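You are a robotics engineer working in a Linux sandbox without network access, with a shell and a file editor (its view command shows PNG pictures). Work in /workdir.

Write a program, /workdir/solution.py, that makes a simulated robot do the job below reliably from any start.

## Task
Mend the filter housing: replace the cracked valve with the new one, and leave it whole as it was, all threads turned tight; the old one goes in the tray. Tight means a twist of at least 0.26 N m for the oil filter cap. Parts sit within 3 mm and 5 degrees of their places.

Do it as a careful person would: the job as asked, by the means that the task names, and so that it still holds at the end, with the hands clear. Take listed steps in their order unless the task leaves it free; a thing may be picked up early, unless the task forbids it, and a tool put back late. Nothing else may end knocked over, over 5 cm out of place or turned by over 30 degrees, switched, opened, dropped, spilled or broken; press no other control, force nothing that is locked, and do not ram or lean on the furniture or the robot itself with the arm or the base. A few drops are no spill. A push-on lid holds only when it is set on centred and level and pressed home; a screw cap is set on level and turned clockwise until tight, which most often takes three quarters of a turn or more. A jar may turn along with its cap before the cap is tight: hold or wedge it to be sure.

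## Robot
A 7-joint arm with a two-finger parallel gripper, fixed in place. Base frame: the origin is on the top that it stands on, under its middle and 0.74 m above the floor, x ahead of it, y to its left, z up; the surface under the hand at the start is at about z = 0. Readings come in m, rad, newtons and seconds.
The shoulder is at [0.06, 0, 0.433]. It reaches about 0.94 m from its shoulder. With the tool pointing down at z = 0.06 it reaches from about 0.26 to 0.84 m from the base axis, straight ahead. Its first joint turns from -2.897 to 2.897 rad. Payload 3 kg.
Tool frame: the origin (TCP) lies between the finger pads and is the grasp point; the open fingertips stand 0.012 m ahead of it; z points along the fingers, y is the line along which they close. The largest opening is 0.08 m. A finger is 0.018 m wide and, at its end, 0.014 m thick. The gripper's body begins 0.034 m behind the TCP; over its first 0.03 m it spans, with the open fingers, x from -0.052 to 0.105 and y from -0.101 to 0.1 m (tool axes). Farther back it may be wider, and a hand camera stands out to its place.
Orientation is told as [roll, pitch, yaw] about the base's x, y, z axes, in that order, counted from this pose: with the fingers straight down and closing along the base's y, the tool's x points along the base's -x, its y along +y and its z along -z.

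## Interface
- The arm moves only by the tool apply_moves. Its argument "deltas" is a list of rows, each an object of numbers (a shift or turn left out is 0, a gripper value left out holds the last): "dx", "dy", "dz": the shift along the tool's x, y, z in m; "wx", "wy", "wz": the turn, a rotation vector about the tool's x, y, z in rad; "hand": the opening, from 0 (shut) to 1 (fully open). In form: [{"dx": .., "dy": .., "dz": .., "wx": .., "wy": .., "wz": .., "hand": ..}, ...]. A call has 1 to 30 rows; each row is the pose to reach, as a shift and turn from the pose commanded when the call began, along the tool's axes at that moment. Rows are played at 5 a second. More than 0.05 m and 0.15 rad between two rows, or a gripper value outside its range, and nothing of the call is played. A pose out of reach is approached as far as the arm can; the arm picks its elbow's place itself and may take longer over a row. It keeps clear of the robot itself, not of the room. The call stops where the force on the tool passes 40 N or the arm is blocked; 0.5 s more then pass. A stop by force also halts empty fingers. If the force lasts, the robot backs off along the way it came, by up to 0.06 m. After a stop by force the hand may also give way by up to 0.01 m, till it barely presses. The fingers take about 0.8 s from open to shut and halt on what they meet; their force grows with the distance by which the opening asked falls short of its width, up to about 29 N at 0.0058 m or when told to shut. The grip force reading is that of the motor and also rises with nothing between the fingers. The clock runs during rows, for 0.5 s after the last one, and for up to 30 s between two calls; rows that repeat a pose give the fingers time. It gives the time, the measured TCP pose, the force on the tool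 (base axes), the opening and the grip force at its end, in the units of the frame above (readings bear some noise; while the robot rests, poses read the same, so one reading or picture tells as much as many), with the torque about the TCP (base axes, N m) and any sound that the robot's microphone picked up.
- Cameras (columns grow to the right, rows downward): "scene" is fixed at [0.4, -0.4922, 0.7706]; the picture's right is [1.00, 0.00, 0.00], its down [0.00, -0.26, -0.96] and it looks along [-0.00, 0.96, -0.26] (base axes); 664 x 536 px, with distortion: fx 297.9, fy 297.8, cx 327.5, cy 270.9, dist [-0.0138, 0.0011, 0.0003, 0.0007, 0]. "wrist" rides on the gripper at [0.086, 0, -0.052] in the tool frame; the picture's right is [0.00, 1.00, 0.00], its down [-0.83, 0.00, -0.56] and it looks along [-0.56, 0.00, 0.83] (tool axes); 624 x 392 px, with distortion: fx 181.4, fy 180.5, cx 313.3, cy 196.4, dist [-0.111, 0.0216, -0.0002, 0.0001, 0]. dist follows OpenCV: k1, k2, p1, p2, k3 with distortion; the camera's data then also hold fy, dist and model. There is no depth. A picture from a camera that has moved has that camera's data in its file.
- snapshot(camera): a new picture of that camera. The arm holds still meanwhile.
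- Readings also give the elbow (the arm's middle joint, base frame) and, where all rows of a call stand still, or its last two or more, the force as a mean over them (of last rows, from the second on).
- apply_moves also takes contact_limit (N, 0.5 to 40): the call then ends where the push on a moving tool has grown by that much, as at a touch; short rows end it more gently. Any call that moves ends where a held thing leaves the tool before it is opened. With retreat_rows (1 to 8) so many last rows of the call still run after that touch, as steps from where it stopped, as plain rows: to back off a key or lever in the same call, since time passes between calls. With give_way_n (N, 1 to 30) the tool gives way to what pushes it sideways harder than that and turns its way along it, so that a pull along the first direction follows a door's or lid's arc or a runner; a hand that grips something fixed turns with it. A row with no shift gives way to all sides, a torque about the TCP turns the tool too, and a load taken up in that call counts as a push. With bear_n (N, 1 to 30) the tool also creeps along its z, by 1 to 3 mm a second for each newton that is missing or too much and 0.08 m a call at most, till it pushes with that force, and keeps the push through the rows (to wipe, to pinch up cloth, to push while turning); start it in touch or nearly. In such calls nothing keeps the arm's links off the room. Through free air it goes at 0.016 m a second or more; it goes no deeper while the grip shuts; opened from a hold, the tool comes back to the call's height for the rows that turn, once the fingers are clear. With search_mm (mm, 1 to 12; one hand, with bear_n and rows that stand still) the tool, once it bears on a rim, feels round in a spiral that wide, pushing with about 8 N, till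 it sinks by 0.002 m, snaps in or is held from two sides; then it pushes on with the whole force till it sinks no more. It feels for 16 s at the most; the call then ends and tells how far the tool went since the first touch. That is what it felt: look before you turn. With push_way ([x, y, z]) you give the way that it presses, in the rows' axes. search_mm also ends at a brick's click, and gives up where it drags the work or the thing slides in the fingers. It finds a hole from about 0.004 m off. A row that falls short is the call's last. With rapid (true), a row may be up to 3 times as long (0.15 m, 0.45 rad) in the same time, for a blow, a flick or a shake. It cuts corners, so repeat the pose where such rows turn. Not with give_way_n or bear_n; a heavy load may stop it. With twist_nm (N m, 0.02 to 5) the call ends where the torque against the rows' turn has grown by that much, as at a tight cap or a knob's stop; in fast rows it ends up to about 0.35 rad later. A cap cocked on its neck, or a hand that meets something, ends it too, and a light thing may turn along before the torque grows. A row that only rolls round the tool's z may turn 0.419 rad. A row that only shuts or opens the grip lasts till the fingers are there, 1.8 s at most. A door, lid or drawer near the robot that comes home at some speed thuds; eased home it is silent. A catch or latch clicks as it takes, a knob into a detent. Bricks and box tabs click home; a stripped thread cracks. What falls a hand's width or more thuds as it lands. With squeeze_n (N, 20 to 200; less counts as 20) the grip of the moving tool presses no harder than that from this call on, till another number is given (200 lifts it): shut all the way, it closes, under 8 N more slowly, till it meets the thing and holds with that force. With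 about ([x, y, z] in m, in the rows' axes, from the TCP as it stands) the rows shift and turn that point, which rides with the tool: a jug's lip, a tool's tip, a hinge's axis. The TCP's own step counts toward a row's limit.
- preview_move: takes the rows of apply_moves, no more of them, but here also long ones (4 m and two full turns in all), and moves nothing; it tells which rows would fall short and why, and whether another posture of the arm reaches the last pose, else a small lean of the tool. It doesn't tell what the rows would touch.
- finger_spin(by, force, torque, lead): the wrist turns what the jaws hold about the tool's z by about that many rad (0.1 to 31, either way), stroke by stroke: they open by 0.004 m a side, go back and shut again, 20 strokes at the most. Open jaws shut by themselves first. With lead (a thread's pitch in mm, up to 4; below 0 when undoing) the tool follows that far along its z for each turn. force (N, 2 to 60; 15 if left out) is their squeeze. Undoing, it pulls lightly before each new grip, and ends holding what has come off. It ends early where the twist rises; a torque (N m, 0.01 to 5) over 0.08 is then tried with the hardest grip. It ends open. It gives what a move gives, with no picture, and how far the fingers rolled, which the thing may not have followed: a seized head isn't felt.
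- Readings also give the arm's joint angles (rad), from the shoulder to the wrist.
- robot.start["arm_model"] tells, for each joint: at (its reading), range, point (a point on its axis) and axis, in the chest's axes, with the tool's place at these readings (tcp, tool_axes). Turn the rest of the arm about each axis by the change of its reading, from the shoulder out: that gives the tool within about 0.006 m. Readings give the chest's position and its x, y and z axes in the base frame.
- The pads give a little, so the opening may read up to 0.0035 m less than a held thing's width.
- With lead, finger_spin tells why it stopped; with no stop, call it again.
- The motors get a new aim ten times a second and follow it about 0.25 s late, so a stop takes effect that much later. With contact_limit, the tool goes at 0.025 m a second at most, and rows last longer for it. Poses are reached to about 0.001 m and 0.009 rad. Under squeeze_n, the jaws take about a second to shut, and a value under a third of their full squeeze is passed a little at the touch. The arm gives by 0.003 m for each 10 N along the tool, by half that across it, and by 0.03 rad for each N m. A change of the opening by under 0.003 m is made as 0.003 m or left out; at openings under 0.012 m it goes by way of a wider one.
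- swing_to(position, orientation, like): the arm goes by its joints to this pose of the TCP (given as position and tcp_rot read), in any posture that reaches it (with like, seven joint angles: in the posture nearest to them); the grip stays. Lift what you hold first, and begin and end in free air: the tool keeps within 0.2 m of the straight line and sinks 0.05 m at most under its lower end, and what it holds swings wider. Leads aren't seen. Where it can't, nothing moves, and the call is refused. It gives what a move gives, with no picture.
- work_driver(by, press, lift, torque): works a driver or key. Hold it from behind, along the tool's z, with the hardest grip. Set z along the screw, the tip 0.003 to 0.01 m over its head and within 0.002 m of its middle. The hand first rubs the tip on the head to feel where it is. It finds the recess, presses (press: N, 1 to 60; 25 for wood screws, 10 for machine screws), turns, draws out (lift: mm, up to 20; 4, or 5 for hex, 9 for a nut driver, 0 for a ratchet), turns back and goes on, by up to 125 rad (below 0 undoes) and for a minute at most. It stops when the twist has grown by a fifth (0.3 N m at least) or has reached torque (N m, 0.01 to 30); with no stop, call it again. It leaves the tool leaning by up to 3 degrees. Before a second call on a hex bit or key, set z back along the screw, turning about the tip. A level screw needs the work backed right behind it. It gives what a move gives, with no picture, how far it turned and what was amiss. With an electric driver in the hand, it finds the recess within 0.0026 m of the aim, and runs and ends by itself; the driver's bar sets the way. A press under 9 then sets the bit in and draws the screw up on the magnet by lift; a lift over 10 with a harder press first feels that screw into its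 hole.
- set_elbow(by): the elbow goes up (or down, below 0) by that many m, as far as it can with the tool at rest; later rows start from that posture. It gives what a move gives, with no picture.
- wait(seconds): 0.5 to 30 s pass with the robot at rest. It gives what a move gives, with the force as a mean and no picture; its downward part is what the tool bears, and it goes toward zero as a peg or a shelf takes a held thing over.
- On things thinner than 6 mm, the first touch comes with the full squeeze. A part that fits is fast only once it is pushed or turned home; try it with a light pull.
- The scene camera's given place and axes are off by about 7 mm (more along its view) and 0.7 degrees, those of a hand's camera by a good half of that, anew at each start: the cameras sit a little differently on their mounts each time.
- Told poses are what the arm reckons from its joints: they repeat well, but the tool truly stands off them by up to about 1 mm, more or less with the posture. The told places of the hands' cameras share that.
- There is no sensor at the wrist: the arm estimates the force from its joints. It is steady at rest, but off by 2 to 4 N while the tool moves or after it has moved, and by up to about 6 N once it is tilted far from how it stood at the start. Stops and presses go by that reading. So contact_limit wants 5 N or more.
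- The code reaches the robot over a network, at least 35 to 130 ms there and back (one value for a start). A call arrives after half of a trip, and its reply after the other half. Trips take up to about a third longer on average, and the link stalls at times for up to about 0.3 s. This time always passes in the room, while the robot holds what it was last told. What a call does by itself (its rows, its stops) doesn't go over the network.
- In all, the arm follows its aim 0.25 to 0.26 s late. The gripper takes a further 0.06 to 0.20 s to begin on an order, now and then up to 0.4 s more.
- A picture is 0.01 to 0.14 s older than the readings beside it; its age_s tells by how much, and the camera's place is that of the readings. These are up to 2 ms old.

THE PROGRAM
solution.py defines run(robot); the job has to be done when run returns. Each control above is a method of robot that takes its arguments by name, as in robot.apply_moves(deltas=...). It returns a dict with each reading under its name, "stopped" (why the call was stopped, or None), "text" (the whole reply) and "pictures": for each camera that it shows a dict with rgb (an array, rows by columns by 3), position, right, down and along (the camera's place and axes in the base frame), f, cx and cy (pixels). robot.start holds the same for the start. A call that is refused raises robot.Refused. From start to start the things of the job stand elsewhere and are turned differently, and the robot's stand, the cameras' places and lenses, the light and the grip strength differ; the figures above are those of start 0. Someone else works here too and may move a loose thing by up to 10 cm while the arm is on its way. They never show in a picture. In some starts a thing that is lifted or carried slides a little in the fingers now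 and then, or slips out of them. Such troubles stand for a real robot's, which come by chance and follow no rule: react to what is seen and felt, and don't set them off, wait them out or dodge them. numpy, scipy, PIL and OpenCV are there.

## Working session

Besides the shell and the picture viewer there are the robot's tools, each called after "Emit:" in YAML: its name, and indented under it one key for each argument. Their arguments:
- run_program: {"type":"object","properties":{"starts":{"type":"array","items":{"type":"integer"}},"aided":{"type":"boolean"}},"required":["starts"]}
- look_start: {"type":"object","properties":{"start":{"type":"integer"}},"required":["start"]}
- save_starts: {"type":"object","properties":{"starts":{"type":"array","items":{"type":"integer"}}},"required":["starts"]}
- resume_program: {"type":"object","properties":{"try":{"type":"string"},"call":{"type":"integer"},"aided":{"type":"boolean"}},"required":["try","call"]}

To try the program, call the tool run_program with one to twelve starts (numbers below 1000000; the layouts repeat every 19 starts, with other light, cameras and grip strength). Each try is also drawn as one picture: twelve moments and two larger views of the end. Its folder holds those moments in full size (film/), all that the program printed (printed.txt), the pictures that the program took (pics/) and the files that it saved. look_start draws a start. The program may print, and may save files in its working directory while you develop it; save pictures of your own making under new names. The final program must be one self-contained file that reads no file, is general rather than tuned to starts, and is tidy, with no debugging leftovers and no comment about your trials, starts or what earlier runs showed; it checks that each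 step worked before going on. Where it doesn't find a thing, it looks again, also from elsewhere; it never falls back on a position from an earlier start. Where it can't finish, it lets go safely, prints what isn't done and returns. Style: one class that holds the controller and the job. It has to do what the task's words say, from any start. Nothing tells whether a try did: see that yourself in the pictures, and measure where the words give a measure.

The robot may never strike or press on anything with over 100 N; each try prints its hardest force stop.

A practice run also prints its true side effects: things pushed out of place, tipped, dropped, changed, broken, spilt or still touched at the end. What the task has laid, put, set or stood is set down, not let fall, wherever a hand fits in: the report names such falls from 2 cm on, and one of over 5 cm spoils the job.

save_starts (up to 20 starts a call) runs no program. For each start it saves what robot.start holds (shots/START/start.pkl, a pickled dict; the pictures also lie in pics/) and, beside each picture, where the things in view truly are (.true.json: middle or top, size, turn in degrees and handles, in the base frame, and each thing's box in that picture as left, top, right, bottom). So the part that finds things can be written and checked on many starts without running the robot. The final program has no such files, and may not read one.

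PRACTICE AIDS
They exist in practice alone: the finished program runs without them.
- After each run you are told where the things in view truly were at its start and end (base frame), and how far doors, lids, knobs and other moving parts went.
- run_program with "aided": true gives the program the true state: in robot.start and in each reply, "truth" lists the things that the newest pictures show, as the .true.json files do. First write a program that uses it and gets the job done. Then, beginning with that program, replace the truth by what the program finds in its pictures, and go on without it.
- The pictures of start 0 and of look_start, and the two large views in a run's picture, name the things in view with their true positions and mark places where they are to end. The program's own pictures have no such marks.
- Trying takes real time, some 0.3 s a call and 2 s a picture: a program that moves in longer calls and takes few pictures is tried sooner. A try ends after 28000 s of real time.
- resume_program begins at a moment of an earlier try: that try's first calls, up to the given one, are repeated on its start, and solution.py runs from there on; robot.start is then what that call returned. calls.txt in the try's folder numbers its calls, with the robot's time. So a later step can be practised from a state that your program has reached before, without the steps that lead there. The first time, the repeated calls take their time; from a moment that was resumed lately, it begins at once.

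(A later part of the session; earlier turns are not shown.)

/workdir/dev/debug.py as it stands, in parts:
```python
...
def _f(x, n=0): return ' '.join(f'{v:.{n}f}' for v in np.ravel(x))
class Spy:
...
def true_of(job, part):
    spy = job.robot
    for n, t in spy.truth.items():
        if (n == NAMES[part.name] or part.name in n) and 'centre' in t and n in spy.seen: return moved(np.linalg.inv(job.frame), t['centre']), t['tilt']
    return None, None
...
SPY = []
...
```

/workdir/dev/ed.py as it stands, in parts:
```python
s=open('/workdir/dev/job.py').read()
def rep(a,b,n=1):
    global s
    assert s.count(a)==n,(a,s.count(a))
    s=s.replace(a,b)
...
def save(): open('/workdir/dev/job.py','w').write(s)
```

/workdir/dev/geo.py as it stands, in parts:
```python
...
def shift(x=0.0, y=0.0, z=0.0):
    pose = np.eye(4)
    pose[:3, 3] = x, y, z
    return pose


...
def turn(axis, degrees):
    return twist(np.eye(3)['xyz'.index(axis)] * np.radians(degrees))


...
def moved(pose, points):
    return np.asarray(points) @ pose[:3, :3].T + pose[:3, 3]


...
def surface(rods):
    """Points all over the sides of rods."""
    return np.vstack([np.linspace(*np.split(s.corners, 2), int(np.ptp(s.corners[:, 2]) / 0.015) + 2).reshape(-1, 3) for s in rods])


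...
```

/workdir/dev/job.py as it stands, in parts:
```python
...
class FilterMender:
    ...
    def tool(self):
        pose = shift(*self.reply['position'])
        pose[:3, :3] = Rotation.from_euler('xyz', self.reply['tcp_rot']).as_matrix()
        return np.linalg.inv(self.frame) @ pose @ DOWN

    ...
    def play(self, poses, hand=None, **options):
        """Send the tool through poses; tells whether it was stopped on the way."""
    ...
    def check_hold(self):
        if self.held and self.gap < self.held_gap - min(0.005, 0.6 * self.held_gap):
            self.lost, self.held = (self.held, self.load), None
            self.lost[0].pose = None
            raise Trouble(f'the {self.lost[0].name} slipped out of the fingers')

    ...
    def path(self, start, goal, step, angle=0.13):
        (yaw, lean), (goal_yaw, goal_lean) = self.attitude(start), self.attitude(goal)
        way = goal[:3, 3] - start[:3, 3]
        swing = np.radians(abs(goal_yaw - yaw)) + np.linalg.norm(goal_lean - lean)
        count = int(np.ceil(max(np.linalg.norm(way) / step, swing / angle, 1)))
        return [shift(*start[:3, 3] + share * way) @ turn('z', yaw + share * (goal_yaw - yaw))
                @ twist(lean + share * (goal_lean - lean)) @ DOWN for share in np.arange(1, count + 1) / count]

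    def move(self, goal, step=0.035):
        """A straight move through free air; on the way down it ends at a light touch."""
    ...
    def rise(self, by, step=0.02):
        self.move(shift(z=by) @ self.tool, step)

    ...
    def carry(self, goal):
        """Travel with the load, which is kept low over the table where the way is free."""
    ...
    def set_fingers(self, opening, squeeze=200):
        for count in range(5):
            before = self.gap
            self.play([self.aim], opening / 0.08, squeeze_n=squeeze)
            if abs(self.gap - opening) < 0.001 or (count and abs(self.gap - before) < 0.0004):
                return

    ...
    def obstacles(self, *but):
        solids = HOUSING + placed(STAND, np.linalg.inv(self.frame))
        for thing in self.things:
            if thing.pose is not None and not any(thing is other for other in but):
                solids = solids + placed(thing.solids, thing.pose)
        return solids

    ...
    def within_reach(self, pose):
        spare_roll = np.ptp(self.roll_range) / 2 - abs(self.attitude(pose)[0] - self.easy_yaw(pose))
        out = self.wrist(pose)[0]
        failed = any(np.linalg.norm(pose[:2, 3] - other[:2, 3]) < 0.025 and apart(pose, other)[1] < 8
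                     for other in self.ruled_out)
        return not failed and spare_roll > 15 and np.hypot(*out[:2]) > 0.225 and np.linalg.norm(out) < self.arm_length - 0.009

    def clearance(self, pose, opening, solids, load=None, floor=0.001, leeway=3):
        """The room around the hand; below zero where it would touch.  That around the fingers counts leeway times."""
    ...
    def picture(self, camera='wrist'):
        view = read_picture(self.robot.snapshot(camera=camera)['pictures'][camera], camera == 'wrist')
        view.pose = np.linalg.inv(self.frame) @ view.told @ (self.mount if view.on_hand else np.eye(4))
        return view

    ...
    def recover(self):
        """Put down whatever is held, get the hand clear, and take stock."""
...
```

```bash
cd /workdir; sed -n 860,1120p dev/job.py
```

```text
            self.let_go(self.cap.opening)
            if tight:
                return
        raise Trouble('the cap does not get tight')

    def tighten(self):
        """Turn on in small steps; tells whether the cap came to its stop, where its flats prise the fingers apart."""
        on_flats = min(self.gap, self.held_gap)
        for _ in range(14):
            self.screw(-2, 2)
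            if self.reply['wrist_torque'][2] > 1.0 or self.gap > on_flats + 0.0006:
                return True
        return False

    # ------------------------------------------------------------ steps

    def find_housing(self):
        self.set_frame(np.eye(4))
        self.rise(max(0.36 - self.tool[2, 3], 0))
        start = self.tool
        for camera, swing in (('scene', 0), ('wrist', 0), ('wrist', 90), ('wrist', -90)):
            self.set_frame(np.eye(4))
            if swing:
                self.move(hand_at(*start[:3, 3], self.easy_yaw(start) + swing))
            for score, guess in self.housing_guesses(self.picture(camera), start[:3, 3], 0.6, 0.006):
                self.set_frame(guess)
                overview = hand_at(0.14, 0.04, 0.33, 90)
                if score < 1.5 or not self.within_reach(overview):
                    continue
                self.move(overview)
                view = self.picture()
                score, guess = self.housing_guesses(view, (0, 0), 0.3, 0.004)[0]
                if score > 2.0:
                    self.set_frame(self.frame @ guess)
                    if self.calibrate(view):
                        return
        raise Trouble('the housing was not found')

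    def lay_out_valve(self):
        """Lay the new valve handy while the table is free; if the hand has no room for that yet, keep a place for it."""
        try:
            self.lay_handy(self.new, at_a_pinch=False)
        except NoRoom:
            if self.held:
                raise
            self.reserved.append(self.lying_pose(self.new, self.VALVE_GRASP, BENCH) @ self.VALVE_GRASP)

    def remove_cap(self):
        if self.on_housing(self.cap):
            self.unscrew_cap(self.cap.pose[2, 3])
            self.lift_clear()
            self.park()
        self.stand_up(self.cap)

    def draw_element_off(self):
        """Pull the held element off the valve; pressing it sideways jams the valve in its seat."""
        seated = shift(z=self.element.seat[2, 3] - self.load[2, 3]) @ self.aim
        for aside in (0.005, -0.006, 0.008, -0.009):
            for lift in np.arange(self.aim[2, 3] - seated[2, 3], 0.108, 0.012):
                self.play(self.path(self.aim, shift(z=lift) @ seated @ shift(y=aside * (1 + 4 * lift)), 0.006))
                if self.heard('pop'):
                    break
            else:
                return
            self.play([shift(z=lift) @ seated] * 2)
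            self.press(28)
        raise Trouble('the valve keeps coming out with the element')

    def remove_element(self):
        part = self.element
        if self.on_housing(part):
            grasp = self.top_grasp(part)[0]
            goal = part.pose @ grasp
            self.travel(shift(z=0.04) @ goal, part.opening)
            if self.feel(goal, 0.002) or not self.shut_on(part, grasp, part.width):
                raise Trouble('the element could not be gripped')
            self.draw_element_off()
            self.park()
        self.stand_up(part)

    def pull_valve(self, valve):
        goal = shift(z=self.raised(valve, valve.pose)) @ self.seat_pose(valve, self.VALVE_GRASP) @ self.VALVE_GRASP
        self.travel(shift(z=0.04) @ goal, valve.opening)
        if self.feel(goal, 0.002) or not self.shut_on(valve, self.VALVE_GRASP, valve.girth):
            raise Trouble(f'the {valve.name} could not be gripped')
        self.rise(0.018, 0.002)
        self.rise(0.03)

    def remove_valve(self):
        valve = self.old
        if self.on_housing(valve):
            self.pull_valve(valve)
            self.lay_down()
            if self.tray_holds_valve(self.picture()):
                return
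        for _ in range(3):
            if self.tray_holds_valve(self.picture_from(hand_at(0.2, -0.08, 0.3, 0))):
                return
            valve.pose = None
            self.take(valve, self.any_grasp)
            self.rise(0.03)
            self.lay_down()
        raise Trouble('the old valve is not in the tray')

    def insert_valve(self):
        """Lower the held valve into its seat till it snaps in.

        The fingers centre it one way only, so the seat is sought nearer and farther along the hand.
        """
        goal = self.seat_pose(self.new, self.grasp) @ self.grasp
        self.carry(shift(z=0.045) @ goal)
        for ahead in (0, -0.006, 0.006):
            spot = shift(*ahead * unit(goal[:3, 2] * [1, 1, 0])) @ goal
            self.feel(shift(z=0.02) @ spot, 0.002) or self.feel(shift(z=-0.006) @ spot)
            touch = self.tool[2, 3]
            if ahead or self.raised(self.new) > 0.012:
                if self.press(12, 6):
                    return
                if self.tool[2, 3] > touch - 0.0035 and self.raised(self.new) > 0.011:
                    self.rise(0.01)
                    continue
                self.play([at_height(self.aim[2, 3], spot)] * 2)
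            if self.press(25, pushes=2) or self.press(28, rock=0.002, pushes=3):
                return
            self.rise(0.018, 0.002)
        raise Trouble('the new valve did not go into its seat')

    def fit_valve(self):
        valve = self.new
        if self.on_housing(valve):
            self.pull_valve(valve)
            self.lay_down()
        self.lay_handy(valve)
        self.take(valve, self.slanting_grasp)
        self.rise(0.03)
        self.insert_valve()
        self.press(25, pushes=2)
        self.let_go(valve.opening)
        self.rise(0.04)
        self.push_home(valve)

    def fit_element(self):
        part = self.element
        if self.on_housing(part) and self.raised(part, part.pose) > 0.02:
            self.remove_element()
        if not self.on_housing(part):
            self.stand_up(part)
            self.take(part, self.top_grasp)
            goal = self.seat_pose(part, self.grasp) @ self.grasp
            self.rise(0.022)
            self.carry(shift(z=0.098) @ goal)
            self.feel(shift(z=0.087) @ goal, 0.002) or self.feel(shift(z=0.07) @ goal)
            if self.raised(part) > 0.08:
                self.press(20, 6)
            self.press(28)
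            if self.raised(part) > 0.025:
                raise Trouble('the element did not go over the valve')
            self.let_go(part.opening)
            self.rise(0.04)
        self.push_home(part)

    def hang_cap(self):
        """Lower the cap over the element till it rests on its thread."""
        cap = self.cap
        self.stand_up(cap)
        self.take(cap, self.top_grasp)
        goal = self.seat_pose(cap, self.grasp) @ self.grasp
        self.rise(0.022)
        self.carry(shift(z=0.107) @ goal)
        if self.feel(shift(z=0.095) @ goal, 0.002) or self.feel(shift(z=0.08) @ goal):
            self.press(8, 6)
        for _ in range(3):
            if self.raised(cap) > 0.025:
                self.feel(shift(z=0.02 - self.raised(cap)) @ self.aim, 0.002)
        self.feel(shift(z=-self.raised(cap)) @ self.aim)
        if self.raised(cap) > 0.011:
            self.press(8, 3)
        if self.raised(cap) > 0.025:
            raise Trouble('the cap did not go over the element')
        self.let_go(cap.opening)
        self.rise(0.03)

    def fit_cap(self):
        cap = self.cap
        top = cap.seat[2, 3] + cap.length
        if self.on_housing(cap) and self.raised(cap, cap.pose) > 0.025:
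            self.remove_cap()
        if not self.on_housing(cap):
            self.hang_cap()
        height = self.probe(top + 0.025, top - 0.004)
        self.rise(0.01)
        if height < top + 0.012:
            self.screw_cap_down(height - cap.length)
            self.rise(0.03)
            height = self.probe(top + 0.012, top - 0.004)
            self.rise(0.02)
        if height > top + 0.002:
            self.unscrew_cap(height - cap.length)
            raise Trouble('the cap did not go down its thread')

    def recover(self):
        """Put down whatever is held, get the hand clear, and take stock."""
        if not self.held:
            self.let_go(max(self.gap, 0.03))
            self.rise(max(0.3 - self.tool[2, 3], 0.02))
        elif self.grasp[2, 2] > -0.6:
            self.rise(0.04)
            self.lay_down()
        else:
            if np.hypot(*self.load[:2, 3]) < 0.02:
                self.lift_clear()
            self.park()
        if self.lost:
            part, last_held = self.lost
            if part is self.cap:
                part.yaw = heading(last_held[:3, 0])
            self.look_for(part, last_held)
            self.lost = None
        elif self.cap.pose is not None:
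            self.take_stock()

    def attempt(self, step):
        """Try a step a few times; tells whether it got done."""
        for count in range(5):
            try:
                if count:
                    self.recover()
                step()
                return True
            except (Trouble, self.robot.Refused) as trouble:
                print(f'{step.__name__}: {trouble}')
        return False

    def withdraw(self):
        """Set down anything that is still held, at the worst on what lies below it, and lift the hand clear."""
        with suppress(Trouble, self.robot.Refused):
            if self.held:
                self.recover()
        with suppress(Trouble, self.robot.Refused):
            if self.held:
                self.feel(shift(z=-self.tool[2, 3]) @ self.aim, 0.002)
        with suppress(Trouble, self.robot.Refused):
            self.let_go(self.gap + 0.015)
            self.rise(0.06)

    def run(self):
        steps = [self.find_housing, self.lay_out_valve, self.remove_cap, self.remove_element, self.remove_valve,
                 self.fit_valve, self.fit_element, self.fit_cap]
        while steps and self.attempt(steps[0]):
            steps.pop(0)
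        self.withdraw()
        if steps:
            print('Not done:', ', '.join(step.__name__.replace('_', ' ') for step in steps))


def run(robot):
    FilterMender(robot).run()
```

```bash
cd /workdir; cat dev/geo.py; cat dev/mk.sh dev/show.sh dev/debug.py dev/x2.py
```

```text
"""Replace the cracked valve of an oil filter housing.

Places are told in the housing's frame: the origin lies on the table under the cap's axis,
x runs along the mounting plate toward the oil cooler and z points up.  A part's own frame
has its origin in the middle of its lower end and z along its axis.
"""
from contextlib import suppress
from functools import partial
from itertools import chain, product
from types import SimpleNamespace

import cv2
import numpy as np
from scipy.optimize import least_squares
from scipy.spatial import ConvexHull
from scipy.spatial.transform import Rotation


# ---------------------------------------------------------------- geometry

def shift(x=0.0, y=0.0, z=0.0):
    pose = np.eye(4)
    pose[:3, 3] = x, y, z
    return pose


def twist(vector):
    pose = np.eye(4)
    pose[:3, :3] = Rotation.from_rotvec(vector).as_matrix()
    return pose


def turn(axis, degrees):
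    return twist(np.eye(3)['xyz'.index(axis)] * np.radians(degrees))


def nudge(change):
    """The pose for a shift and a rotation vector, given as six numbers."""
    return shift(*change[:3]) @ twist(change[3:6])


def at_height(z, pose):
    return shift(z=z - pose[2, 3]) @ pose


def moved(pose, points):
    return np.asarray(points) @ pose[:3, :3].T + pose[:3, 3]


def apart(first, second):
    """The distance and the angle, in degrees, between two poses."""
    step = np.linalg.inv(first) @ second
    return np.linalg.norm(step[:3, 3]), np.degrees(Rotation.from_matrix(step[:3, :3]).magnitude())


def on_its_side(pose):
    return pose[2, 2] < 0.7


def heading(vector):
    return np.degrees(np.arctan2(vector[1], vector[0]))


def unit(vectors):
    return vectors / (np.linalg.norm(vectors, axis=-1, keepdims=True) + 1e-12)


def solid(corners):
    corners = np.array(corners, float)
    return SimpleNamespace(corners=corners, planes=np.unique(ConvexHull(corners).equations.round(7), axis=0))


def box(xs, ys, zs):
    return solid(list(product(xs, ys, zs)))


def rod(low, high, radius, top_radius=None, sides=20):
    angles = np.arange(sides) * 2 * np.pi / sides
    return solid([(r * np.cos(a), r * np.sin(a), z)
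                  for z, r in ((low, radius), (high, top_radius or radius)) for a in angles])


def surface(rods):
    """Points all over the sides of rods."""
    return np.vstack([np.linspace(*np.split(s.corners, 2), int(np.ptp(s.corners[:, 2]) / 0.015) + 2).reshape(-1, 3) for s in rods])


def placed(solids, pose):
    back = np.linalg.inv(pose)
    return [SimpleNamespace(corners=moved(pose, s.corners), planes=s.planes @ back) for s in solids]


def distance(points, solids):
    """How far each point is from the nearest solid, at the least; below zero inside one."""
    nearest = np.full(points.shape[:-1], np.inf)
    for s in solids:
        nearest = np.minimum(nearest, (points @ s.planes[:, :3].T + s.planes[:, 3]).max(-1))
    return nearest


def blocked(eye, points, solids, margin=0.0):
    """Whether the line from the eye to each point passes through a solid."""
    hit = np.zeros(points.shape[:-1], bool)
    for s in solids:
        room = margin - s.planes[:, :3] @ eye - s.planes[:, 3]
        rate = (points - eye) @ s.planes[:, :3].T
        crossing = room / np.where(np.abs(rate) < 1e-9, 1e-9, rate)
        enter = np.where(rate <= -1e-9, crossing, 0).max(-1, initial=0)
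        leave = np.where(rate > -1e-9, crossing, 1).min(-1, initial=1)
        hit |= enter < leave
    return hit


# ---------------------------------------------------------------- pictures

def read_picture(picture, on_hand):
    pose = shift(*picture['position'])
    pose[:3, :3] = np.column_stack([picture[axis] for axis in ('right', 'down', 'along')])
    return SimpleNamespace(rgb=np.asarray(picture['rgb'], np.float32), told=pose, pose=pose, on_hand=on_hand,
                           focal=np.array([picture['f'], picture.get('fy', picture['f'])]),
                           centre=np.array([picture['cx'], picture['cy']]),
                           dist=np.array(picture.get('dist', np.zeros(5)), float))


def project(view, points, camera=None):
    """The pixels of points, and which of them lie in the picture and clear of the hand."""
    local = moved(np.linalg.inv(view.pose if camera is None else camera), points)
    x, y = np.moveaxis(local[..., :2] / np.maximum(local[..., 2:], 1e-3), -1, 0)
    r2 = x * x + y * y
    k1, k2, p1, p2, k3 = view.dist
    gain = 1 + r2 * (k1 + r2 * (k2 + r2 * k3))
    pixels = np.stack([x * gain + 2 * p1 * x * y + p2 * (r2 + 2 * x * x),
                       y * gain + 2 * p2 * x * y + p1 * (r2 + 2 * y * y)], -1) * view.focal + view.centre
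    inside = ((pixels > 2) & (pixels < np.array(view.rgb.shape[1::-1]) - 3)).all(-1)
    return pixels, inside & (local[..., 2] > 0.01) & (r2 < 5) & ((y < 0.22) | (not view.on_hand))


def sample(image, pixels):
    return cv2.remap(image, np.clip(pixels, -9, 9999).astype(np.float32), None, cv2.INTER_LINEAR,
                     borderMode=cv2.BORDER_REPLICATE)


def ramp(values, zero, one):
    return np.clip((values - zero) / (one - zero), 0, 1)


def looks(view, grid, height, screens=()):
    """A plan view at one height: how red, blue, brown, pale, white and dark it is, compared with the table."""
    points = grid + [0, 0, height]
    pixels, seen = project(view, points)
    seen[seen] = ~blocked(view.pose[:3, 3], points[seen], screens, 0.002)
    red, green, blue = np.moveaxis(np.log(sample(view.rgb, pixels) + 8), -1, 0)
    usual = seen & (red - green < 0.45)
    if usual.sum() < 100:
        return dict.fromkeys(('red', 'blue', 'brown', 'pale', 'white', 'dark'), np.full(seen.shape, np.nan))
    wood = usual & (red - blue >= np.median((red - blue)[usual]))
    level, hue, warmth = (values - np.percentile(values[wood], 30) for values in (red, red - green, red - blue))
    tiles = max(round(len(grid) * (grid[0, 1, 0] - grid[0, 0, 0]) / 0.02), 2)
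    around = cv2.resize(np.uint8(255 * ramp(np.where(seen, level, 0), -3, 2)), (tiles, tiles), interpolation=cv2.INTER_AREA)
    around = cv2.resize(cv2.medianBlur(around, 21), seen.shape) / 51 - 3
    pale = ramp(warmth, -0.09, -0.22)
    found = {'red': ramp(hue, 0.2, 0.45), 'blue': ramp(warmth, -0.55, -0.8), 'pale': pale,
             'brown': ramp(warmth - hue, -0.05, 0.15) * ramp(hue, 0.1, 0.25),
             'white': pale * ramp(level, -0.5, -0.15) * ramp(warmth, -0.8, -0.55),
             'dark': ramp(level - around, -0.2, -0.6) * ramp(warmth, -0.8, -0.55)}
    return {name: np.where(seen, value, np.nan) for name, value in found.items()}


def plan_grid(centre, half, step):
    x, y = np.meshgrid(np.arange(-half, half, step) + centre[0], np.arange(-half, half, step) + centre[1])
    return np.dstack([x, y, 0 * x])


def match(views, grid, pattern, yaws, screens=()):
    """Slide a pattern over the plan view; gives the best score and its yaw at each place.

    A pattern is a list of (look, height, weight, region), the region as a test on x and y.
    """
    step = grid[0, 1, 0] - grid[0, 0, 0]
    plans = {height: [looks(view, grid, height, screens) for view in views] for height in {t[1] for t in pattern}}
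    maps = []
    for look, height, weight, _ in pattern:
        stack = np.array([plan[look] for plan in plans[height]])
        count = np.isfinite(stack).sum(0)
        maps.append(np.float32(np.where(count > 0, np.nansum(stack, 0) / np.maximum(count, 1), 0.25)))
    x, y = np.meshgrid(*[np.arange(-round(0.24 / step), round(0.24 / step) + 1) * step] * 2)
    best, best_yaw = np.full(grid.shape[:2], -np.inf), np.zeros(grid.shape[:2])
    for yaw in yaws:
        c, s = np.cos(np.radians(yaw)), np.sin(np.radians(yaw))
        score = 0
        for image, (_, _, weight, region) in zip(maps, pattern):
            mask = region(c * x + s * y, c * y - s * x)
            cut = int(min(np.minimum(index, len(x) - 1 - index).min() for index in np.nonzero(mask)))
            mask = mask[cut:len(x) - cut, cut:len(x) - cut]
            score = score + weight * cv2.filter2D(image, -1, np.float32(mask / mask.sum()), borderType=cv2.BORDER_REPLICATE)
        best_yaw[score > best] = yaw
        best = np.maximum(best, score)
    return best, best_yaw


def peaks(grid, scores, yaws, count, spacing):
    scores, found = scores.copy(), []
    for _ in range(count):
        at = np.unravel_index(scores.argmax(), scores.shape)
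        found.append((scores[at], shift(*grid[at]) @ turn('z', yaws[at])))
        scores[np.linalg.norm(grid - grid[at], axis=-1) < spacing] = -np.inf
    return found


def band(half_x, half_y, inner, outer, centre=(0.0, 0.0)):
    """The region that lies between two distances outside a rectangle."""
    def region(x, y):
        out = np.maximum(np.abs(x - centre[0]) - half_x, np.abs(y - centre[1]) - half_y)
        return (out >= inner) & (out < outer)
    return region


def ring(inner, outer):
    return lambda x, y: (np.hypot(x, y) >= inner) & (np.hypot(x, y) < outer)


def find_edges(view, solids, pose, tone, reach, screens, backdrop):
    """Look for a thing's outline within reach (pixels) of where its pose puts it.

    The tone weighs red, green and blue so that the thing is brighter than what lies around it.
    Gives the outline's points in the thing's frame, the pixels found for them, the outline's
    normals in the picture, and how many points were looked for.
    """
    camera = np.linalg.inv(pose) @ view.pose
    eye, points, tangents, middles = camera[:3, 3], [], [], []
    for s in solids:
        local = moved(np.linalg.inv(camera), s.corners)
        flat = local[:, :2] / np.maximum(local[:, 2:], 0.005)
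        loop = cv2.convexHull(np.float32(flat), returnPoints=False).ravel()
        for a, b in zip(loop, np.roll(loop, 1)):
            count = int(np.clip(np.linalg.norm(flat[a] - flat[b]) * view.focal[0] / 5, 1, 30))
            for share in (np.arange(count) + 0.5) / count:
                points.append(s.corners[a] + share * (s.corners[b] - s.corners[a]))
                tangents.append(unit(s.corners[b] - s.corners[a]))
                middles.append(s.corners.mean(0))
    points = np.array(points)
    pixels, wanted = project(view, points, camera)
    wanted &= ~blocked(eye, eye + 3 * (points - eye), solids, -0.0003)
    wanted &= ~blocked(view.pose[:3, 3], moved(pose, points), screens, 0.002)
    wanted &= ~blocked(view.pose[:3, 3], moved(pose, eye + 9 * (points - eye)), backdrop, 0.002)
    along = unit(project(view, points + 1e-4 * np.array(tangents), camera)[0] - pixels)
    normals = along[:, ::-1] * [1, -1]
    inward = project(view, points + 0.01 * (middles - points), camera)[0] - pixels
    normals *= -np.sign((normals * inward).sum(1, keepdims=True))
    offsets = np.arange(-reach - 2, reach + 2.01, 0.25)
    colours = np.mean([sample(view.rgb, pixels[:, None] + offsets[:, None] * normals[:, None] + side * along[:, None])
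                       for side in (-1, 0, 1)], 0)
    fall, level = (colours[:, :-8] - colours[:, 8:]) @ tone, colours @ np.abs(tone)
    rows, top = np.arange(len(points))[:, None], fall[:, 4:-4].argmax(1)[:, None] + 4
    window = top + np.arange(-4, 5)
    weights = np.maximum(fall[rows, window] - 0.6 * fall[rows, top], 0) + 1e-9
    offset = (weights * offsets[4:-4][window]).sum(1) / weights.sum(1)
    found = wanted & (fall[rows, top] > 0.12 * (level[rows, top + 4] + 20)).ravel()
    return points[found], (pixels + offset[:, None] * normals)[found], normals[found], wanted.sum()


def fit_outlines(views, bodies, model, spread, reaches, screens=(), backdrop=()):
    """Adjust numbers, from zero and within about their spread, till the outlines meet the pictures' edges.

    bodies lists (solids, tone); model(numbers, view) gives their pose and the camera's.  Outlines
    aren't sought behind screens, nor in front of the backdrop, which is of the same tone.
    Gives the numbers and the share of the outlines that was matched.
    """
    numbers = np.zeros(len(spread))
    for reach in reaches:
        edges, sought = [], 0
        for view, (solids, tone) in product(views, bodies):
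            pose, camera = model(numbers, view)
            *found, count = find_edges(SimpleNamespace(**{**vars(view), 'pose': camera}), solids, pose, tone, reach,
                                       screens, backdrop)
            edges.append((view, *found))
            sought += count

        def misses(values):
            rows = []
            for view, points, pixels, normals in edges:
                pose, camera = model(values * spread, view)
                rows.append(((project(view, moved(pose, points), camera)[0] - pixels) * normals).sum(1))
            return np.concatenate(rows)

        def cost(values):
            miss, scale = misses(values), 0.2 * reach
            return np.r_[np.sign(miss) * np.sqrt(np.log1p((miss / scale) ** 2)) * scale, 0.7 * values]

        numbers = least_squares(cost, numbers / spread, max_nfev=12).x * spread
    return numbers, (np.abs(misses(numbers / spread)) < 1.2).sum() / max(sought, 30)


# ---------------------------------------------------------------- the things

PLATE = box((-0.1505, 0.1505), (-0.0602, 0.0602), (0, 0.0063))
COOLER_TOP = box((0.0462, 0.1282), (-0.0369, 0.0369), (0.0570, 0.0573))
COOLER = box((0.046, 0.128), (-0.037, 0.037), (0, 0.061))
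PIPE = box((-0.143, -0.09), (0.004, 0.02), (0, 0.066))
COLLAR = rod(0, 0.06, 0.039, sides=12)
HOUSING = [PLATE, COOLER, PIPE, COLLAR, box((-0.116, 0.05), (-0.04, 0.04), (0, 0.026)),
           box((-0.079, -0.061), (-0.021, -0.003), (0, 0.06))]
VALVE = [rod(0, 0.014, 0.007), rod(0.014, 0.018, 0.016), rod(0.018, 0.1, 0.0085)]
AXIS = np.outer(np.linspace(0, 0.1, 6), [0, 0, 1])
ELEMENT = [rod(0, 0.092, 0.027)]
CAP = [rod(0, 0.012, 0.033), rod(0.012, 0.017, 0.039), rod(0.017, 0.085, 0.035, 0.0335),
       rod(0.085, 0.1, 0.0335, 0.0268), rod(0.1, 0.116, 0.013)]
HOLDER = [box((-0.061, 0.061), (-0.031, 0.031), (0, 0.02))]
TRAY = [box(xs, ys, (0, height)) for xs, ys, height in (
    ((-0.086, 0.086), (-0.061, 0.061), 0.004),
    ((-0.086, -0.08), (-0.061, 0.061), 0.028), ((0.08, 0.086), (-0.061, 0.061), 0.028),
    ((-0.086, 0.086), (-0.061, -0.055), 0.028), ((-0.086, 0.086), (0.055, 0.061), 0.028))]
LEAFLET = [solid([(x, y, z) for x in (-0.225, 0.225) for y, z in ((-0.012, 0), (0.2, 0), (0.085, 0.272), (0.105, 0.272))])]
STAND = [box((-0.25, 0.15), (-0.22, 0.22), (0, 0.1)), box((-0.1, 0.15), (-0.11, 0.11), (0, 0.2))]
ROBOT = STAND + [box((-0.1, 0.15), (-0.11, 0.11), (0.2, 0.45))]

# Places to stand a part: near the housing first, and rather behind it than toward the table's edge.
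PARKING = [shift(x, y) for x, y in sorted(
    product(np.arange(-0.15, 0.38, 0.02), (0.11, 0.14, 0.17, 0.06, 0.02, -0.125, -0.165, -0.195)),
    key=lambda spot: spot[0] + 0.3 * abs(spot[1]) + 0.2 * (spot[1] < 0))]
# Places and headings to lay a part.
BENCH = [shift(x, y) @ turn('z', yaw) for y in (-0.16, -0.14, 0.13) for x in np.arange(0.1, -0.14, -0.02)
         for yaw in (0, 180, 30, -30, 60, -60, 90, -90)]

DARK, WHITE, BROWN, BROWN_ON_RED, BROWN_ON_DARK = (-1, 0, 0), (0, 0, 1), (0, 0, -1), (0, 1, -0.8), (1, 0, -1)
HOUSING_PATTERN = [('dark', 0.004, 1.5, lambda x, y: band(0.15, 0.06, -1, 0)(x, y) & ((x < 0.04) | (np.abs(y) > 0.04))),
                   ('dark', 0.004, -1.5, band(0.15, 0.06, 0.005, 0.03)),
                   ('dark', 0.058, -0.5, band(0.033, 0.03, -1, 0, (0.088, 0))),
                   ('pale', 0.058, 0.5, band(0.033, 0.03, -1, 0, (0.088, 0))),
                   ('dark', 0.12, 1, ring(0, 0.035))]
TRAY_PATTERN = [('red', 0.026, 1, band(0.085, 0.06, -1, 0)), ('red', 0.026, -1, band(0.085, 0.06, 0.001, 0.012))]
HOLDER_PATTERN = [('blue', 0.018, 1, band(0.06, 0.03, -1, 0)), ('blue', 0.018, -1, band(0.06, 0.03, 0.001, 0.012))]
LEAFLET_PATTERN = [('white', 0.0, 1, band(0.21, 0.01, -1, 0, (0, 0.01))),
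                   ('pale', 0.0, -1, band(0.21, 0.01, -1, 0, (0, -0.012))),
                   ('pale', 0.0, 0.5, band(0.21, 0.04, -1, 0, (0, 0.04))),
                   ('pale', 0.0, -0.3, lambda x, y: band(0.235, 0.01, -1, 0, (0, 0.01))(x, y) & (np.abs(x) > 0.213))]


def valve_pattern(look):
    def body(x, y, more):
        return band(0.05, 0.008, -1, more)(x, y) | band(0.003, 0.016, -1, more, (-0.034, 0))(x, y)
    return [(look, 0.013, 1, lambda x, y: body(x, y, 0)),
            (look, 0.013, 0.5, band(0.004, 0.015, -1, 0, (-0.034, 0))),
            (look, 0.013, -1.5, lambda x, y: body(x, y, 0.012) & ~body(x, y, 0.003))]


def standing_pattern(radius, height):
    return [term for level in (0.01, height / 2, height - 0.005) for term in (
        ('dark', level, 0.5, ring(0, radius - 0.002)), ('dark', level, -0.5, ring(radius + 0.002, radius + 0.012)))]


def lying_pattern(half, radius, *shades):
    return [term for look in shades for term in (
        (look, radius, 1.5, band(half - 0.003, radius - 0.003, -1, 0)), (look, radius, -1.2, band(half, radius, 0.004, 0.014)))]


# ---------------------------------------------------------------- the hand

DOWN = turn('y', 180)


def hand_at(x, y, z, yaw):
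    return shift(x, y, z) @ turn('z', yaw) @ DOWN


def grasp_at(along, around=0.0, tilt=0.0, back=0.0, spin=0.0):
    """The hand's pose in a part's frame; with no tilt it comes down the part's axis."""
    return shift(z=along) @ turn('z', around) @ turn('y', tilt) @ DOWN @ turn('z', spin) @ shift(z=-back)


def lattice(xs, ys, zs, step):
    return np.array(list(product(*[np.linspace(a, b, int(np.ceil(abs(b - a) / step)) + 1) for a, b in (xs, ys, zs)])))


def finger_points(opening):
    points = lattice((-0.009, 0.009), (0, 0.014), (-0.03, 0.012), 0.007)
    points[:, 1] = opening / 2 + points[:, 1] * np.interp(points[:, 2], (-0.03, -0.005, 0.012), (1.9, 1.2, 1))
    return np.r_[points, points * [1, -1, 1]]


PALM = np.vstack([lattice((-half, half), (-0.102, 0.102), (-back, -back), 0.012)
                  for half, back in ((0.021, 0.034), (0.026, 0.05), (0.03, 0.075), (0.033, 0.1))]
                 + [lattice((-0.053, -0.053), (-0.04, 0.04), (-0.1, -0.053), 0.015),
                    lattice((0.06, 0.107), (-0.028, 0.028), (-0.085, -0.034), 0.019),
                    lattice((-0.09, 0.09), (-0.03, 0.03), (-0.16, -0.11), 0.06)])
#!/bin/bash
cd /workdir; if [ "$1" = final ]; then cat dev/geo.py dev/job.py > solution.py; else cat dev/geo.py dev/job.py dev/debug.py $1 > solution.py; fi; python3 -c "import ast;ast.parse(open('solution.py').read())"
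#!/bin/bash
# show.sh run_folder [grep pattern] : compact log
f=/workdir/runs/$1; [ -d $f ] || f=$(ls -d /workdir/runs/*$1* | tail -1); grep -E "${2:-.}" $f/log.txt | sed -E 's/ q [-0-9. ]+ / /; s/stopped in row/STOP/; s/the force on the tool changed by as much as was asked.*/touch/' | cut -c1-${3:-170}


# ======== development wrapper (never part of the final program)
import pickle, time, traceback, sys
VERBOSE = True
def _f(x, n=0): return ' '.join(f'{v:.{n}f}' for v in np.ravel(x))
class Spy:
    def __init__(s, robot): s._r = robot; s.start = robot.start; s.Refused = robot.Refused; s.truth = {}; s.n = 0; s.log = open('log.txt', 'w'); s.job = None; s.pics = []
    def say(s, *a): print(*a, file=s.log, flush=True)
    def __getattr__(s, name):
        def call(**kw):
            o = getattr(s._r, name)(**kw); s.n += 1; j = s.job; Fi = np.linalg.inv(j.frame)
            who = '<'.join([f.name for f in traceback.extract_stack()[-2::-1] if f.name not in ('play', 'wrapped', '<lambda>', '<listcomp>')][:3])
            if name == 'snapshot':
                for t in o.get('truth', []): s.truth[t['name']] = t
                s.seen = [t['name'] for t in o.get('truth', [])]
                s.say(s.n, 'snapshot', who)
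                s.pics.append(dict(n=s.n, who=who, pic=o['pictures'][kw['camera']], truth=o.get('truth'), frame=j.frame, mount=j.mount, tool=j.tool, grasp=j.grasp, held=j.held and j.held.name, poses={t.name: t.pose for t in j.things}))
            elif 'position' in o:
                extra = [l[:150] for l in o['text'].split('\n') if l.split(':')[0] not in ('time','position','tcp_rot','contact_force','wrist_torque','finger_gap','grasp_force','joint angles','elbow','chest position','chest axes','pictures','truth',"joints allow a turn about the tool's z of",'mean force','stops so far') and not l.startswith('stopped')]
                s.say(s.n, who, 't%.0f' % o['time'], 'p', _f(moved(Fi, o['position']) * 1000, 1), 'F', _f(Fi[:3, :3] @ o.get('mean force', o['contact_force']), 0), 'Tz%.2f' % o['wrist_torque'][2], 'gap%.1f' % (o['finger_gap'] * 1000), 'q', _f(o['joint angles'], 1), (o['stopped'] or '')[:75], *extra)
            return o
        return call
NAMES = {'cap': 'oil filter cap', 'element': 'filter element', 'old valve': 'cracked valve', 'new valve': 'new valve'}
def true_of(job, part):
    spy = job.robot
    for n, t in spy.truth.items():
        if (n == NAMES[part.name] or part.name in n) and 'centre' in t and n in spy.seen: return moved(np.linalg.inv(job.frame), t['centre']), t['tilt']
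    return None, None
def wrap(name, after):
    f = getattr(FilterMender, name)
    def wrapped(self, *a, **k):
        r = f(self, *a, **k); after(self, r, *a, **k); return r
    setattr(FilterMender, name, wrapped)
def _found(j, r, part, views, *a, **k):
    c, tilt = true_of(j, part)
    if r:
        e = moved(part.pose, [0, 0, part.length / 2])
        j.robot.say('   FOUND', part.name, _f(e * 1000, 1), 'err', None if c is None else _f((e - c) * 1000, 1), 'tilt %.0f/%s' % (np.degrees(np.arccos(min(part.pose[2, 2],1))), tilt))
    else: j.robot.say('   NOT FOUND', part.name, None if c is None else _f(c * 1000))
wrap('find_part', _found)
wrap('still_there', _found)
wrap('fit_part', lambda j, r, part, *a, **k: r[0] > .45 and j.robot.say('   fit', part.name, _f(moved(r[1], [0, 0, part.length / 2]) * 1000), 'h%.0f t%.0f share %.2f' % (heading(r[1][:3, 2]), np.degrees(np.arccos(min(r[1][2, 2], 1))), r[0])))
def _hold(j, r, *a, **k):
    if not j.held or not j.robot.truth: return
    j.picture()
    c, tilt = true_of(j, j.held); e = moved(j.load, [0, 0, j.held.length / 2])
    j.robot.say('   HOLD', j.held.name, 'err', None if c is None else _f((e - c) * 1000, 1), 'tilt %.1f/%s' % (np.degrees(np.arccos(min(j.load[2, 2],1))), tilt))
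wrap('travel', _hold)
wrap('probe', lambda j, r, *a, **k: j.robot.say('   PROBE %.1f' % (r * 1000)))
def _rec(j, r):
    if j.robot.truth: j.picture('scene'); j.picture()
    j.robot.say('   RECOVERED', *[f"{n[-13:]} {_f(moved(np.linalg.inv(j.frame), t['centre']) * 1000)} t{t['tilt']};" for n, t in j.robot.truth.items() if 'centre' in t and ('filter' in n or n.endswith('valve'))])
wrap('recover', _rec)
wrap('place_in_tray', lambda j, r: j.robot.say('   TRAY', _f(j.tray.pose[:2, 3] * 1000), round(heading(j.tray.pose[:3, 0]))))
_T = Trouble.__init__
SPY = []
def _init(s, *a): _T(s, *a); 'to grip the new' in a[0] or 'there is no room to put' in a[0] or SPY[0].say('   TROUBLE', *a)
Trouble.__init__ = _init
def run(robot):
    spy = Spy(robot); SPY.append(spy); job = FilterMender(spy); spy.job = job; t = time.process_time()
    try: job.run()
    except Exception: traceback.print_exc(limit=-3, file=sys.stdout); traceback.print_exc(file=spy.log)
    print('calls', spy.n, 'sim', job.reply['time'], 'cpu', round(time.process_time() - t))
    spy.log.close(); pickle.dump(spy.pics, open('pics.pkl', 'wb'))


# harness: drop each removed part once, shortly after it has left the housing
import random
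def run(robot):
    spy = Spy(robot); SPY.append(spy); job = FilterMender(spy); spy.job = job; t = time.process_time()
    rnd = random.Random(int(abs(robot.start['position'][0]) * 1e6)); todo = [getattr(job, n) for n in DROP]
    swing = job.swing
    def dropping(goal):
        if any(job.held is p for p in todo) and np.hypot(*job.load[:2, 3]) < .03:
            todo[:] = [p for p in todo if p is not job.held]; way = unit((goal[:3, 3] - job.tool[:3, 3]) * [1, 1, 0])
            d = rnd.uniform(0.0, FAR); name = job.held.name
            job.move(shift(*way * d) @ job.tool); g = job.held_gap; job.held_gap = 0
            job.play([shift(*way * k * d / 8) @ job.aim for k in (1, 2, 3)], min((g + .012) / .08, 1)); job.robot.wait(seconds=6)
            job.picture('scene'); job.picture(); c, tilt = true_of(job, job.held)
            if c is None: job.picture('scene'); c, tilt = true_of(job, job.held)
            print('DROPPED', name, 'at %.0f' % (d * 1000), '->', None if c is None else _f(c * 1000), tilt)
            job.held_gap = 1; job.check_hold()
        swing(goal)
    job.swing = dropping
    job.fit_valve = job.fit_element = job.fit_cap = lambda: None
    try: job.run()
    except Exception: traceback.print_exc(limit=-3, file=sys.stdout); traceback.print_exc(file=spy.log)
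    print('calls', spy.n, 'sim', job.reply['time'], 'cpu', round(time.process_time() - t))
    spy.log.close(); pickle.dump(spy.pics, open('pics.pkl', 'wb'))
DROP = ['element', 'old']; FAR = 0.07
```

```bash
cd /workdir; ls runs | tail -15; f=$(ls -d runs/*040*86* 2>/dev/null| tail -1); echo $f; ls runs/* -d | tail -3; ls $(ls -d runs/* | tail -1)
```

```text
039_start83
039_start84
039_start85
040_start82
040_start83
040_start85
040_start86
040_start87
040_start88
040_start89
040_start90
040_start91
040_start92
040_start93
040_start94
runs/040_start86
runs/040_start92
runs/040_start93
runs/040_start94
calls.txt
film
film.png
log.txt
pics
pics.pkl
printed.txt
solution.py
```

```bash
cd /workdir; cat runs/040_start86/printed.txt | tail -20; grep -n -B12 -A6 "TROUBLE the arm was stopped" runs/040_start86/log.txt | cut -c1-260
```

```text
fit_cap: the arm was stopped: stopped in row 4: the force on the tool passed its limit at 40 N (the readings are from after the stop); the commanded pose is now the measured one
fit_cap: the cap slipped out of the fingers
fit_cap: the cap slipped out of the fingers
calls 444 sim 907.7 cpu 80
278-251 swing<travel<picture_from t528 p -112.3 -164.7 198.4 F 1 0 1 Tz-0.23 gap0.0 q 0.9 0.0 -0.0 2.8 -0.0 0.3 -1.0 
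279-252 set_fingers<travel<picture_from t530 p -112.9 -165.5 198.4 F 1 -1 0 Tz-0.19 gap44.5 q 0.9 0.0 -0.0 2.8 0.0 0.3 -1.0 
280-253 snapshot picture<picture_from<take
281-   fit cap -111 -166 58 h0 t0 share 1.00
282-   FOUND cap -110.9 -166.1 58.0 err -1.3 0.5 -0.0 tilt 0/0
283-254 move<take<hang_cap t533 p -111.7 -166.6 139.0 F -0 -0 0 Tz-0.20 gap44.5 q 0.9 0.2 -0.0 2.8 0.0 0.1 -1.0 
284-255 feel<take<hang_cap t536 p -110.7 -166.4 117.8 F -0 -0 2 Tz-0.03 gap44.5 q 0.8 0.3 0.0 2.8 0.0 0.0 -1.0 
285-256 feel<take<hang_cap t538 p -110.7 -166.4 114.0 F 0 -1 1 Tz0.03 gap44.5 q 0.8 0.3 0.0 2.8 0.0 0.0 -1.0 
286-257 set_fingers<shut_on<take t540 p -110.9 -166.4 112.8 F 0 -1 1 Tz0.03 gap23.8 q 0.8 0.3 0.0 2.8 0.0 0.0 -1.0 
287-258 set_fingers<shut_on<take t540 p -110.9 -166.4 112.8 F 1 -1 1 Tz0.03 gap23.8 q 0.8 0.3 0.0 2.8 0.0 0.0 -1.0 
288-259 move<rise<hang_cap t542 p -111.4 -166.2 134.8 F 0 -2 -2 Tz-0.13 gap23.8 q 0.9 0.3 -0.0 2.8 0.0 0.1 -1.0 
289-260 move<carry<hang_cap t543 p -97.8 -146.8 134.7 F -0 -0 0 Tz-0.01 gap23.8 q 0.9 0.3 -0.0 2.7 0.0 0.1 -1.0 stopped in row 4: the force on the tool passed its limit at 40 N (the readi
290:   TROUBLE the arm was stopped: stopped in row 4: the force on the tool passed its limit at 40 N (the readings are from after the stop); the commanded pose is now the measured one
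291-261 swing<travel<carry t546 p -100.2 -142.5 135.3 F -1 -1 -0 Tz-0.23 gap24.1 q 0.9 0.3 -0.0 2.8 0.0 0.1 0.1 
292-262 snapshot picture<_hold<carry
293-   HOLD cap err -4.0 6.1 21.8 tilt 0.2/0
294-263 move<carry<set_down t547 p -109.8 -125.4 135.6 F -1 -0 -0 Tz-0.10 gap24.1 q 0.9 0.3 0.0 2.8 0.0 0.1 0.2 
295-264 feel<set_down<park t549 p -110.0 -124.7 128.5 F 0 -0 0 Tz-0.05 gap24.1 q 1.0 0.3 -0.0 2.8 0.0 0.1 0.2 stopped in row 7: the force on the tool changed by as much as was asked; th
296-265 set_fingers<let_go<set_down t551 p -110.1 -124.8 128.5 F -0 -0 0 Tz-0.05 gap47.9 q 1.0 0.3 -0.0 2.8 0.0 0.1 0.2 
```

```bash
cd /workdir; grep -H "slipped" runs/03[0-9]*/printed.txt runs/040*/printed.txt | sed 's/runs\///; s/\/printed.txt//' | cut -c1-120; ls -d runs/03[0-9]* runs/040* | wc -l
```

```text
030_start0:ready_valve: the new valve slipped out of the fingers
030_start11:fit_cap: the cap slipped out of the fingers
030_start17:fit_cap: the cap slipped out of the fingers
033_start14:ready_valve: the new valve slipped out of the fingers
033_start14:fit_element: the element slipped out of the fingers
033_start18:fit_cap: the cap slipped out of the fingers
035_start60:fit_valve: the new valve slipped out of the fingers
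035_start72:remove_element: the element slipped out of the fingers
036_start0:remove_element: the element slipped out of the fingers
036_start0:remove_valve: the old valve slipped out of the fingers
036_start10:remove_element: the element slipped out of the fingers
036_start11:remove_element: the element slipped out of the fingers
036_start18:remove_element: the element slipped out of the fingers
036_start18:remove_valve: the old valve slipped out of the fingers
036_start2:remove_element: the element slipped out of the fingers
036_start4:remove_element: the element slipped out of the fingers
037_start0:remove_element: the element slipped out of the fingers
037_start0:remove_valve: the old valve slipped out of the fingers
037_start0:remove_valve: the element slipped out of the fingers
037_start0:remove_valve: the element slipped out of the fingers
037_start10:remove_element: the element slipped out of the fingers
037_start11:remove_element: the element slipped out of the fingers
037_start2:remove_element: the element slipped out of the fingers
037_start4:remove_element: the element slipped out of the fingers
037_start4:remove_valve: the old valve slipped out of the fingers
038_start11:remove_element: the element slipped out of the fingers
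038_start11:remove_valve: the old valve slipped out of the fingers
038_start13:remove_element: the element slipped out of the fingers
038_start13:remove_valve: the old valve slipped out of the fingers
038_start15:remove_element: the element slipped out of the fingers
038_start15:remove_element: the element slipped out of the fingers
038_start15:remove_valve: the old valve slipped out of the fingers
038_start2:remove_element: the element slipped out of the fingers
038_start6:lay_out_valve: the new valve slipped out of the fingers
038_start6:remove_element: the element slipped out of the fingers
038_start6:remove_valve: the old valve slipped out of the fingers
038_start8:remove_element: the element slipped out of the fingers
039_start80:fit_valve: the new valve slipped out of the fingers
039_start80:fit_cap: the cap slipped out of the fingers
039_start80:fit_cap: the cap slipped out of the fingers
039_start80:fit_cap: the cap slipped out of the fingers
039_start82:remove_element: the element slipped out of the fingers
039_start84:lay_out_valve: the new valve slipped out of the fingers
040_start83:fit_cap: the cap slipped out of the fingers
040_start86:fit_cap: the cap slipped out of the fingers
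040_start86:fit_cap: the cap slipped out of the fingers
040_start88:fit_cap: the cap slipped out of the fingers
040_start93:fit_valve: the new valve slipped out of the fingers
040_start93:fit_cap: the cap slipped out of the fingers
040_start94:lay_out_valve: the new valve slipped out of the fingers
75
```

```bash
cd /workdir; for r in 040_start86 040_start88 040_start93 040_start83; do echo == $r; grep -B5 -A1 "TROUBLE the cap slipped" runs/$r/log.txt | sed -E 's/ q [-0-9. ]+ / /' | cut -c1-230; done
```

```text
== 040_start86
286 feel<take<hang_cap t594 p -97.1 -148.5 113.7 F -1 -1 0 Tz-0.27 gap44.9 
287 set_fingers<shut_on<take t596 p -97.5 -148.3 113.6 F -1 -1 0 Tz-0.26 gap23.8 
288 set_fingers<shut_on<take t596 p -97.4 -148.3 113.6 F -1 -1 -0 Tz-0.27 gap23.8 
289 move<rise<hang_cap t598 p -97.6 -148.1 135.0 F 1 -0 -2 Tz-0.41 gap23.8 
290 move<travel<carry t600 p -98.3 -147.9 256.6 F -0 0 -1 Tz-0.36 gap0.0 stopped in row 7: the held thing left the tool; the commanded pose is now t heard: thud
   TROUBLE the cap slipped out of the fingers
291 set_fingers<let_go<recover t601 p -98.3 -147.9 256.4 F -1 0 -0 Tz-0.36 gap29.9 
--
319 feel<take<hang_cap t654 p -96.3 -147.4 117.2 F -1 -0 0 Tz-0.09 gap44.9 
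320 feel<take<hang_cap t655 p -96.3 -147.4 113.7 F -1 -0 1 Tz-0.08 gap44.9 
321 set_fingers<shut_on<take t656 p -96.3 -147.4 113.6 F -1 -0 1 Tz-0.08 gap23.8 
322 set_fingers<shut_on<take t657 p -96.3 -147.4 113.6 F -1 -0 1 Tz-0.08 gap23.8 
323 move<rise<hang_cap t658 p -96.0 -147.8 135.6 F -0 -0 -1 Tz-0.55 gap0.0 stopped in row 3: the held thing left the tool; the commanded pose is now t
   TROUBLE the cap slipped out of the fingers
324 set_fingers<let_go<recover t660 p -95.9 -147.8 135.5 F -0 -0 -1 Tz-0.56 gap29.9 
== 040_start88
261 feel<take<hang_cap t518 p -150.5 -125.2 117.1 F -0 0 -1 Tz0.12 gap44.7 
262 feel<take<hang_cap t519 p -150.2 -125.1 113.4 F -0 -0 -0 Tz0.15 gap44.7 
263 set_fingers<shut_on<take t521 p -150.2 -125.2 113.2 F -0 -0 -0 Tz0.12 gap23.7 
264 set_fingers<shut_on<take t521 p -150.2 -125.1 113.2 F -1 -0 -0 Tz0.13 gap23.7 
265 move<rise<hang_cap t523 p -150.2 -125.2 134.6 F -2 -0 -1 Tz0.14 gap0.0 stopped in row 3: the held thing left the tool; the commanded pose is now t
   TROUBLE the cap slipped out of the fingers
266 set_fingers<let_go<recover t524 p -150.2 -125.2 134.5 F -2 -0 -1 Tz0.14 gap30.0 
== 040_start93
367 feel<take<hang_cap t822 p -129.3 -125.5 118.7 F 1 -0 -1 Tz0.21 gap45.1 
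368 feel<take<hang_cap t824 p -129.2 -125.6 115.2 F 0 -1 -1 Tz0.07 gap45.1 
369 set_fingers<shut_on<take t825 p -129.2 -125.7 115.1 F 1 -1 -1 Tz0.06 gap23.7 
370 set_fingers<shut_on<take t826 p -129.2 -125.7 115.1 F 0 -1 -1 Tz0.07 gap23.7 
371 move<rise<hang_cap t827 p -129.6 -125.7 137.5 F 2 0 -1 Tz0.00 gap0.0 stopped in row 3: the held thing left the tool; the commanded pose is now t
   TROUBLE the cap slipped out of the fingers
372 set_fingers<let_go<recover t828 p -129.6 -125.7 137.4 F 2 0 -1 Tz-0.01 gap30.0 
== 040_start83
268 feel<take<hang_cap t561 p 170.7 109.2 113.7 F -0 -0 1 Tz0.21 gap45.1 
269 set_fingers<shut_on<take t562 p 170.9 108.9 113.7 F -1 -1 1 Tz0.11 gap23.7 
270 set_fingers<shut_on<take t563 p 170.8 109.0 113.7 F -1 -1 1 Tz0.11 gap23.7 
271 move<rise<hang_cap t564 p 170.3 108.4 135.6 F -2 0 -2 Tz-0.13 gap23.7 
272 move<travel<carry t565 p 169.7 108.7 201.2 F -1 -1 0 Tz-0.14 gap0.0 stopped in row 4: the held thing left the tool; the commanded pose is now t
   TROUBLE the cap slipped out of the fingers
273 set_fingers<let_go<recover t566 p 169.5 108.4 200.9 F -1 -1 1 Tz0.04 gap30.0 
```

```bash
cd /workdir; cp dev/job.py dev/job_v4.py; cp dev/geo.py dev/geo_v4.py; cat dev/ed.py; cat > /tmp/e1.py <<'EOF'
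import sys; sys.path.insert(0,'/workdir/dev')
from ed import *
rep('''        """Put down whatever is held, get the hand clear, and take stock."""
        if not self.held:''','''        """Put down whatever is held, get the hand clear, and take stock."""
        if self.held:
            with suppress(Trouble):
                self.set_fingers(0)  # a stop also halts the fingers, which would hide that they are empty
        if not self.held:''')
rep("for count in range(5):\n            try:\n                if count:", "for count in range(8):\n            try:\n                if count:")
save()
EOF
python3 /tmp/e1.py
cat > dev/x3.py <<'EOF'


# harness: topple a part when it is first parked
import random
def run(robot):
    spy = Spy(robot); SPY.append(spy); job = FilterMender(spy); spy.job = job; t = time.process_time()
    rnd = random.Random(int(abs(robot.start['position'][0]) * 1e6) + SEED); todo = [getattr(job, n) for n in DROP]
    set_down = job.set_down
    def dropping(pose, opening):
        if any(job.held is p for p in todo):
            todo[:] = [p for p in todo if p is not job.held]; name = job.held.name
            goal = pose @ job.grasp
            job.carry(shift(z=0.05) @ goal)
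            for _ in range(30):
                a = rnd.uniform(0, 360); p = job.tool[:3, 3]
                g2 = shift(*p) @ turn('z', a) @ turn('y', 28) @ turn('z', -a) @ shift(*-p) @ job.tool
                if job.within_reach(g2) and job.clearance(g2, .08, job.obstacles(job.held), moved(np.linalg.inv(job.grasp), surface(job.held.solids))) > .004: break
            job.move(g2); g = job.held_gap; job.held_gap = 0
            job.play([job.aim] * 3, min((g + .03) / .08, 1)); job.robot.wait(seconds=6)
            job.rise(.05)
            job.picture('scene'); job.picture(); c, tilt = true_of(job, job.held)
            if c is None: job.picture('scene'); c, tilt = true_of(job, job.held)
            print('DROPPED', name, 'at', _f(pose[:2, 3] * 1000), '->', None if c is None else _f(c * 1000), tilt)
            job.held_gap = 1; job.check_hold()
        set_down(pose, opening)
    job.set_down = dropping
    job.lay_out_valve = job.remove_valve = job.fit_valve = job.fit_element = job.fit_cap = lambda: None
    if 'element' not in DROP: job.remove_element = lambda: None
    try: job.run()
    except Exception: traceback.print_exc(limit=-3, file=sys.stdout); traceback.print_exc(file=spy.log)
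    print('calls', spy.n, 'sim', job.reply['time'], 'cpu', round(time.process_time() - t))
    spy.log.close(); pickle.dump(spy.pics, open('pics.pkl', 'wb'))
DROP = ['cap']; SEED = 0
EOF
dev/mk.sh dev/x3.py
```

```text
s=open('/workdir/dev/job.py').read()
def rep(a,b,n=1):
    global s
    assert s.count(a)==n,(a,s.count(a))
    s=s.replace(a,b)
def between(a,b,new):
    global s
    i=s.index(a); j=s.index(b,i); s=s[:i]+new+s[j:]
def save(): open('/workdir/dev/job.py','w').write(s)
```

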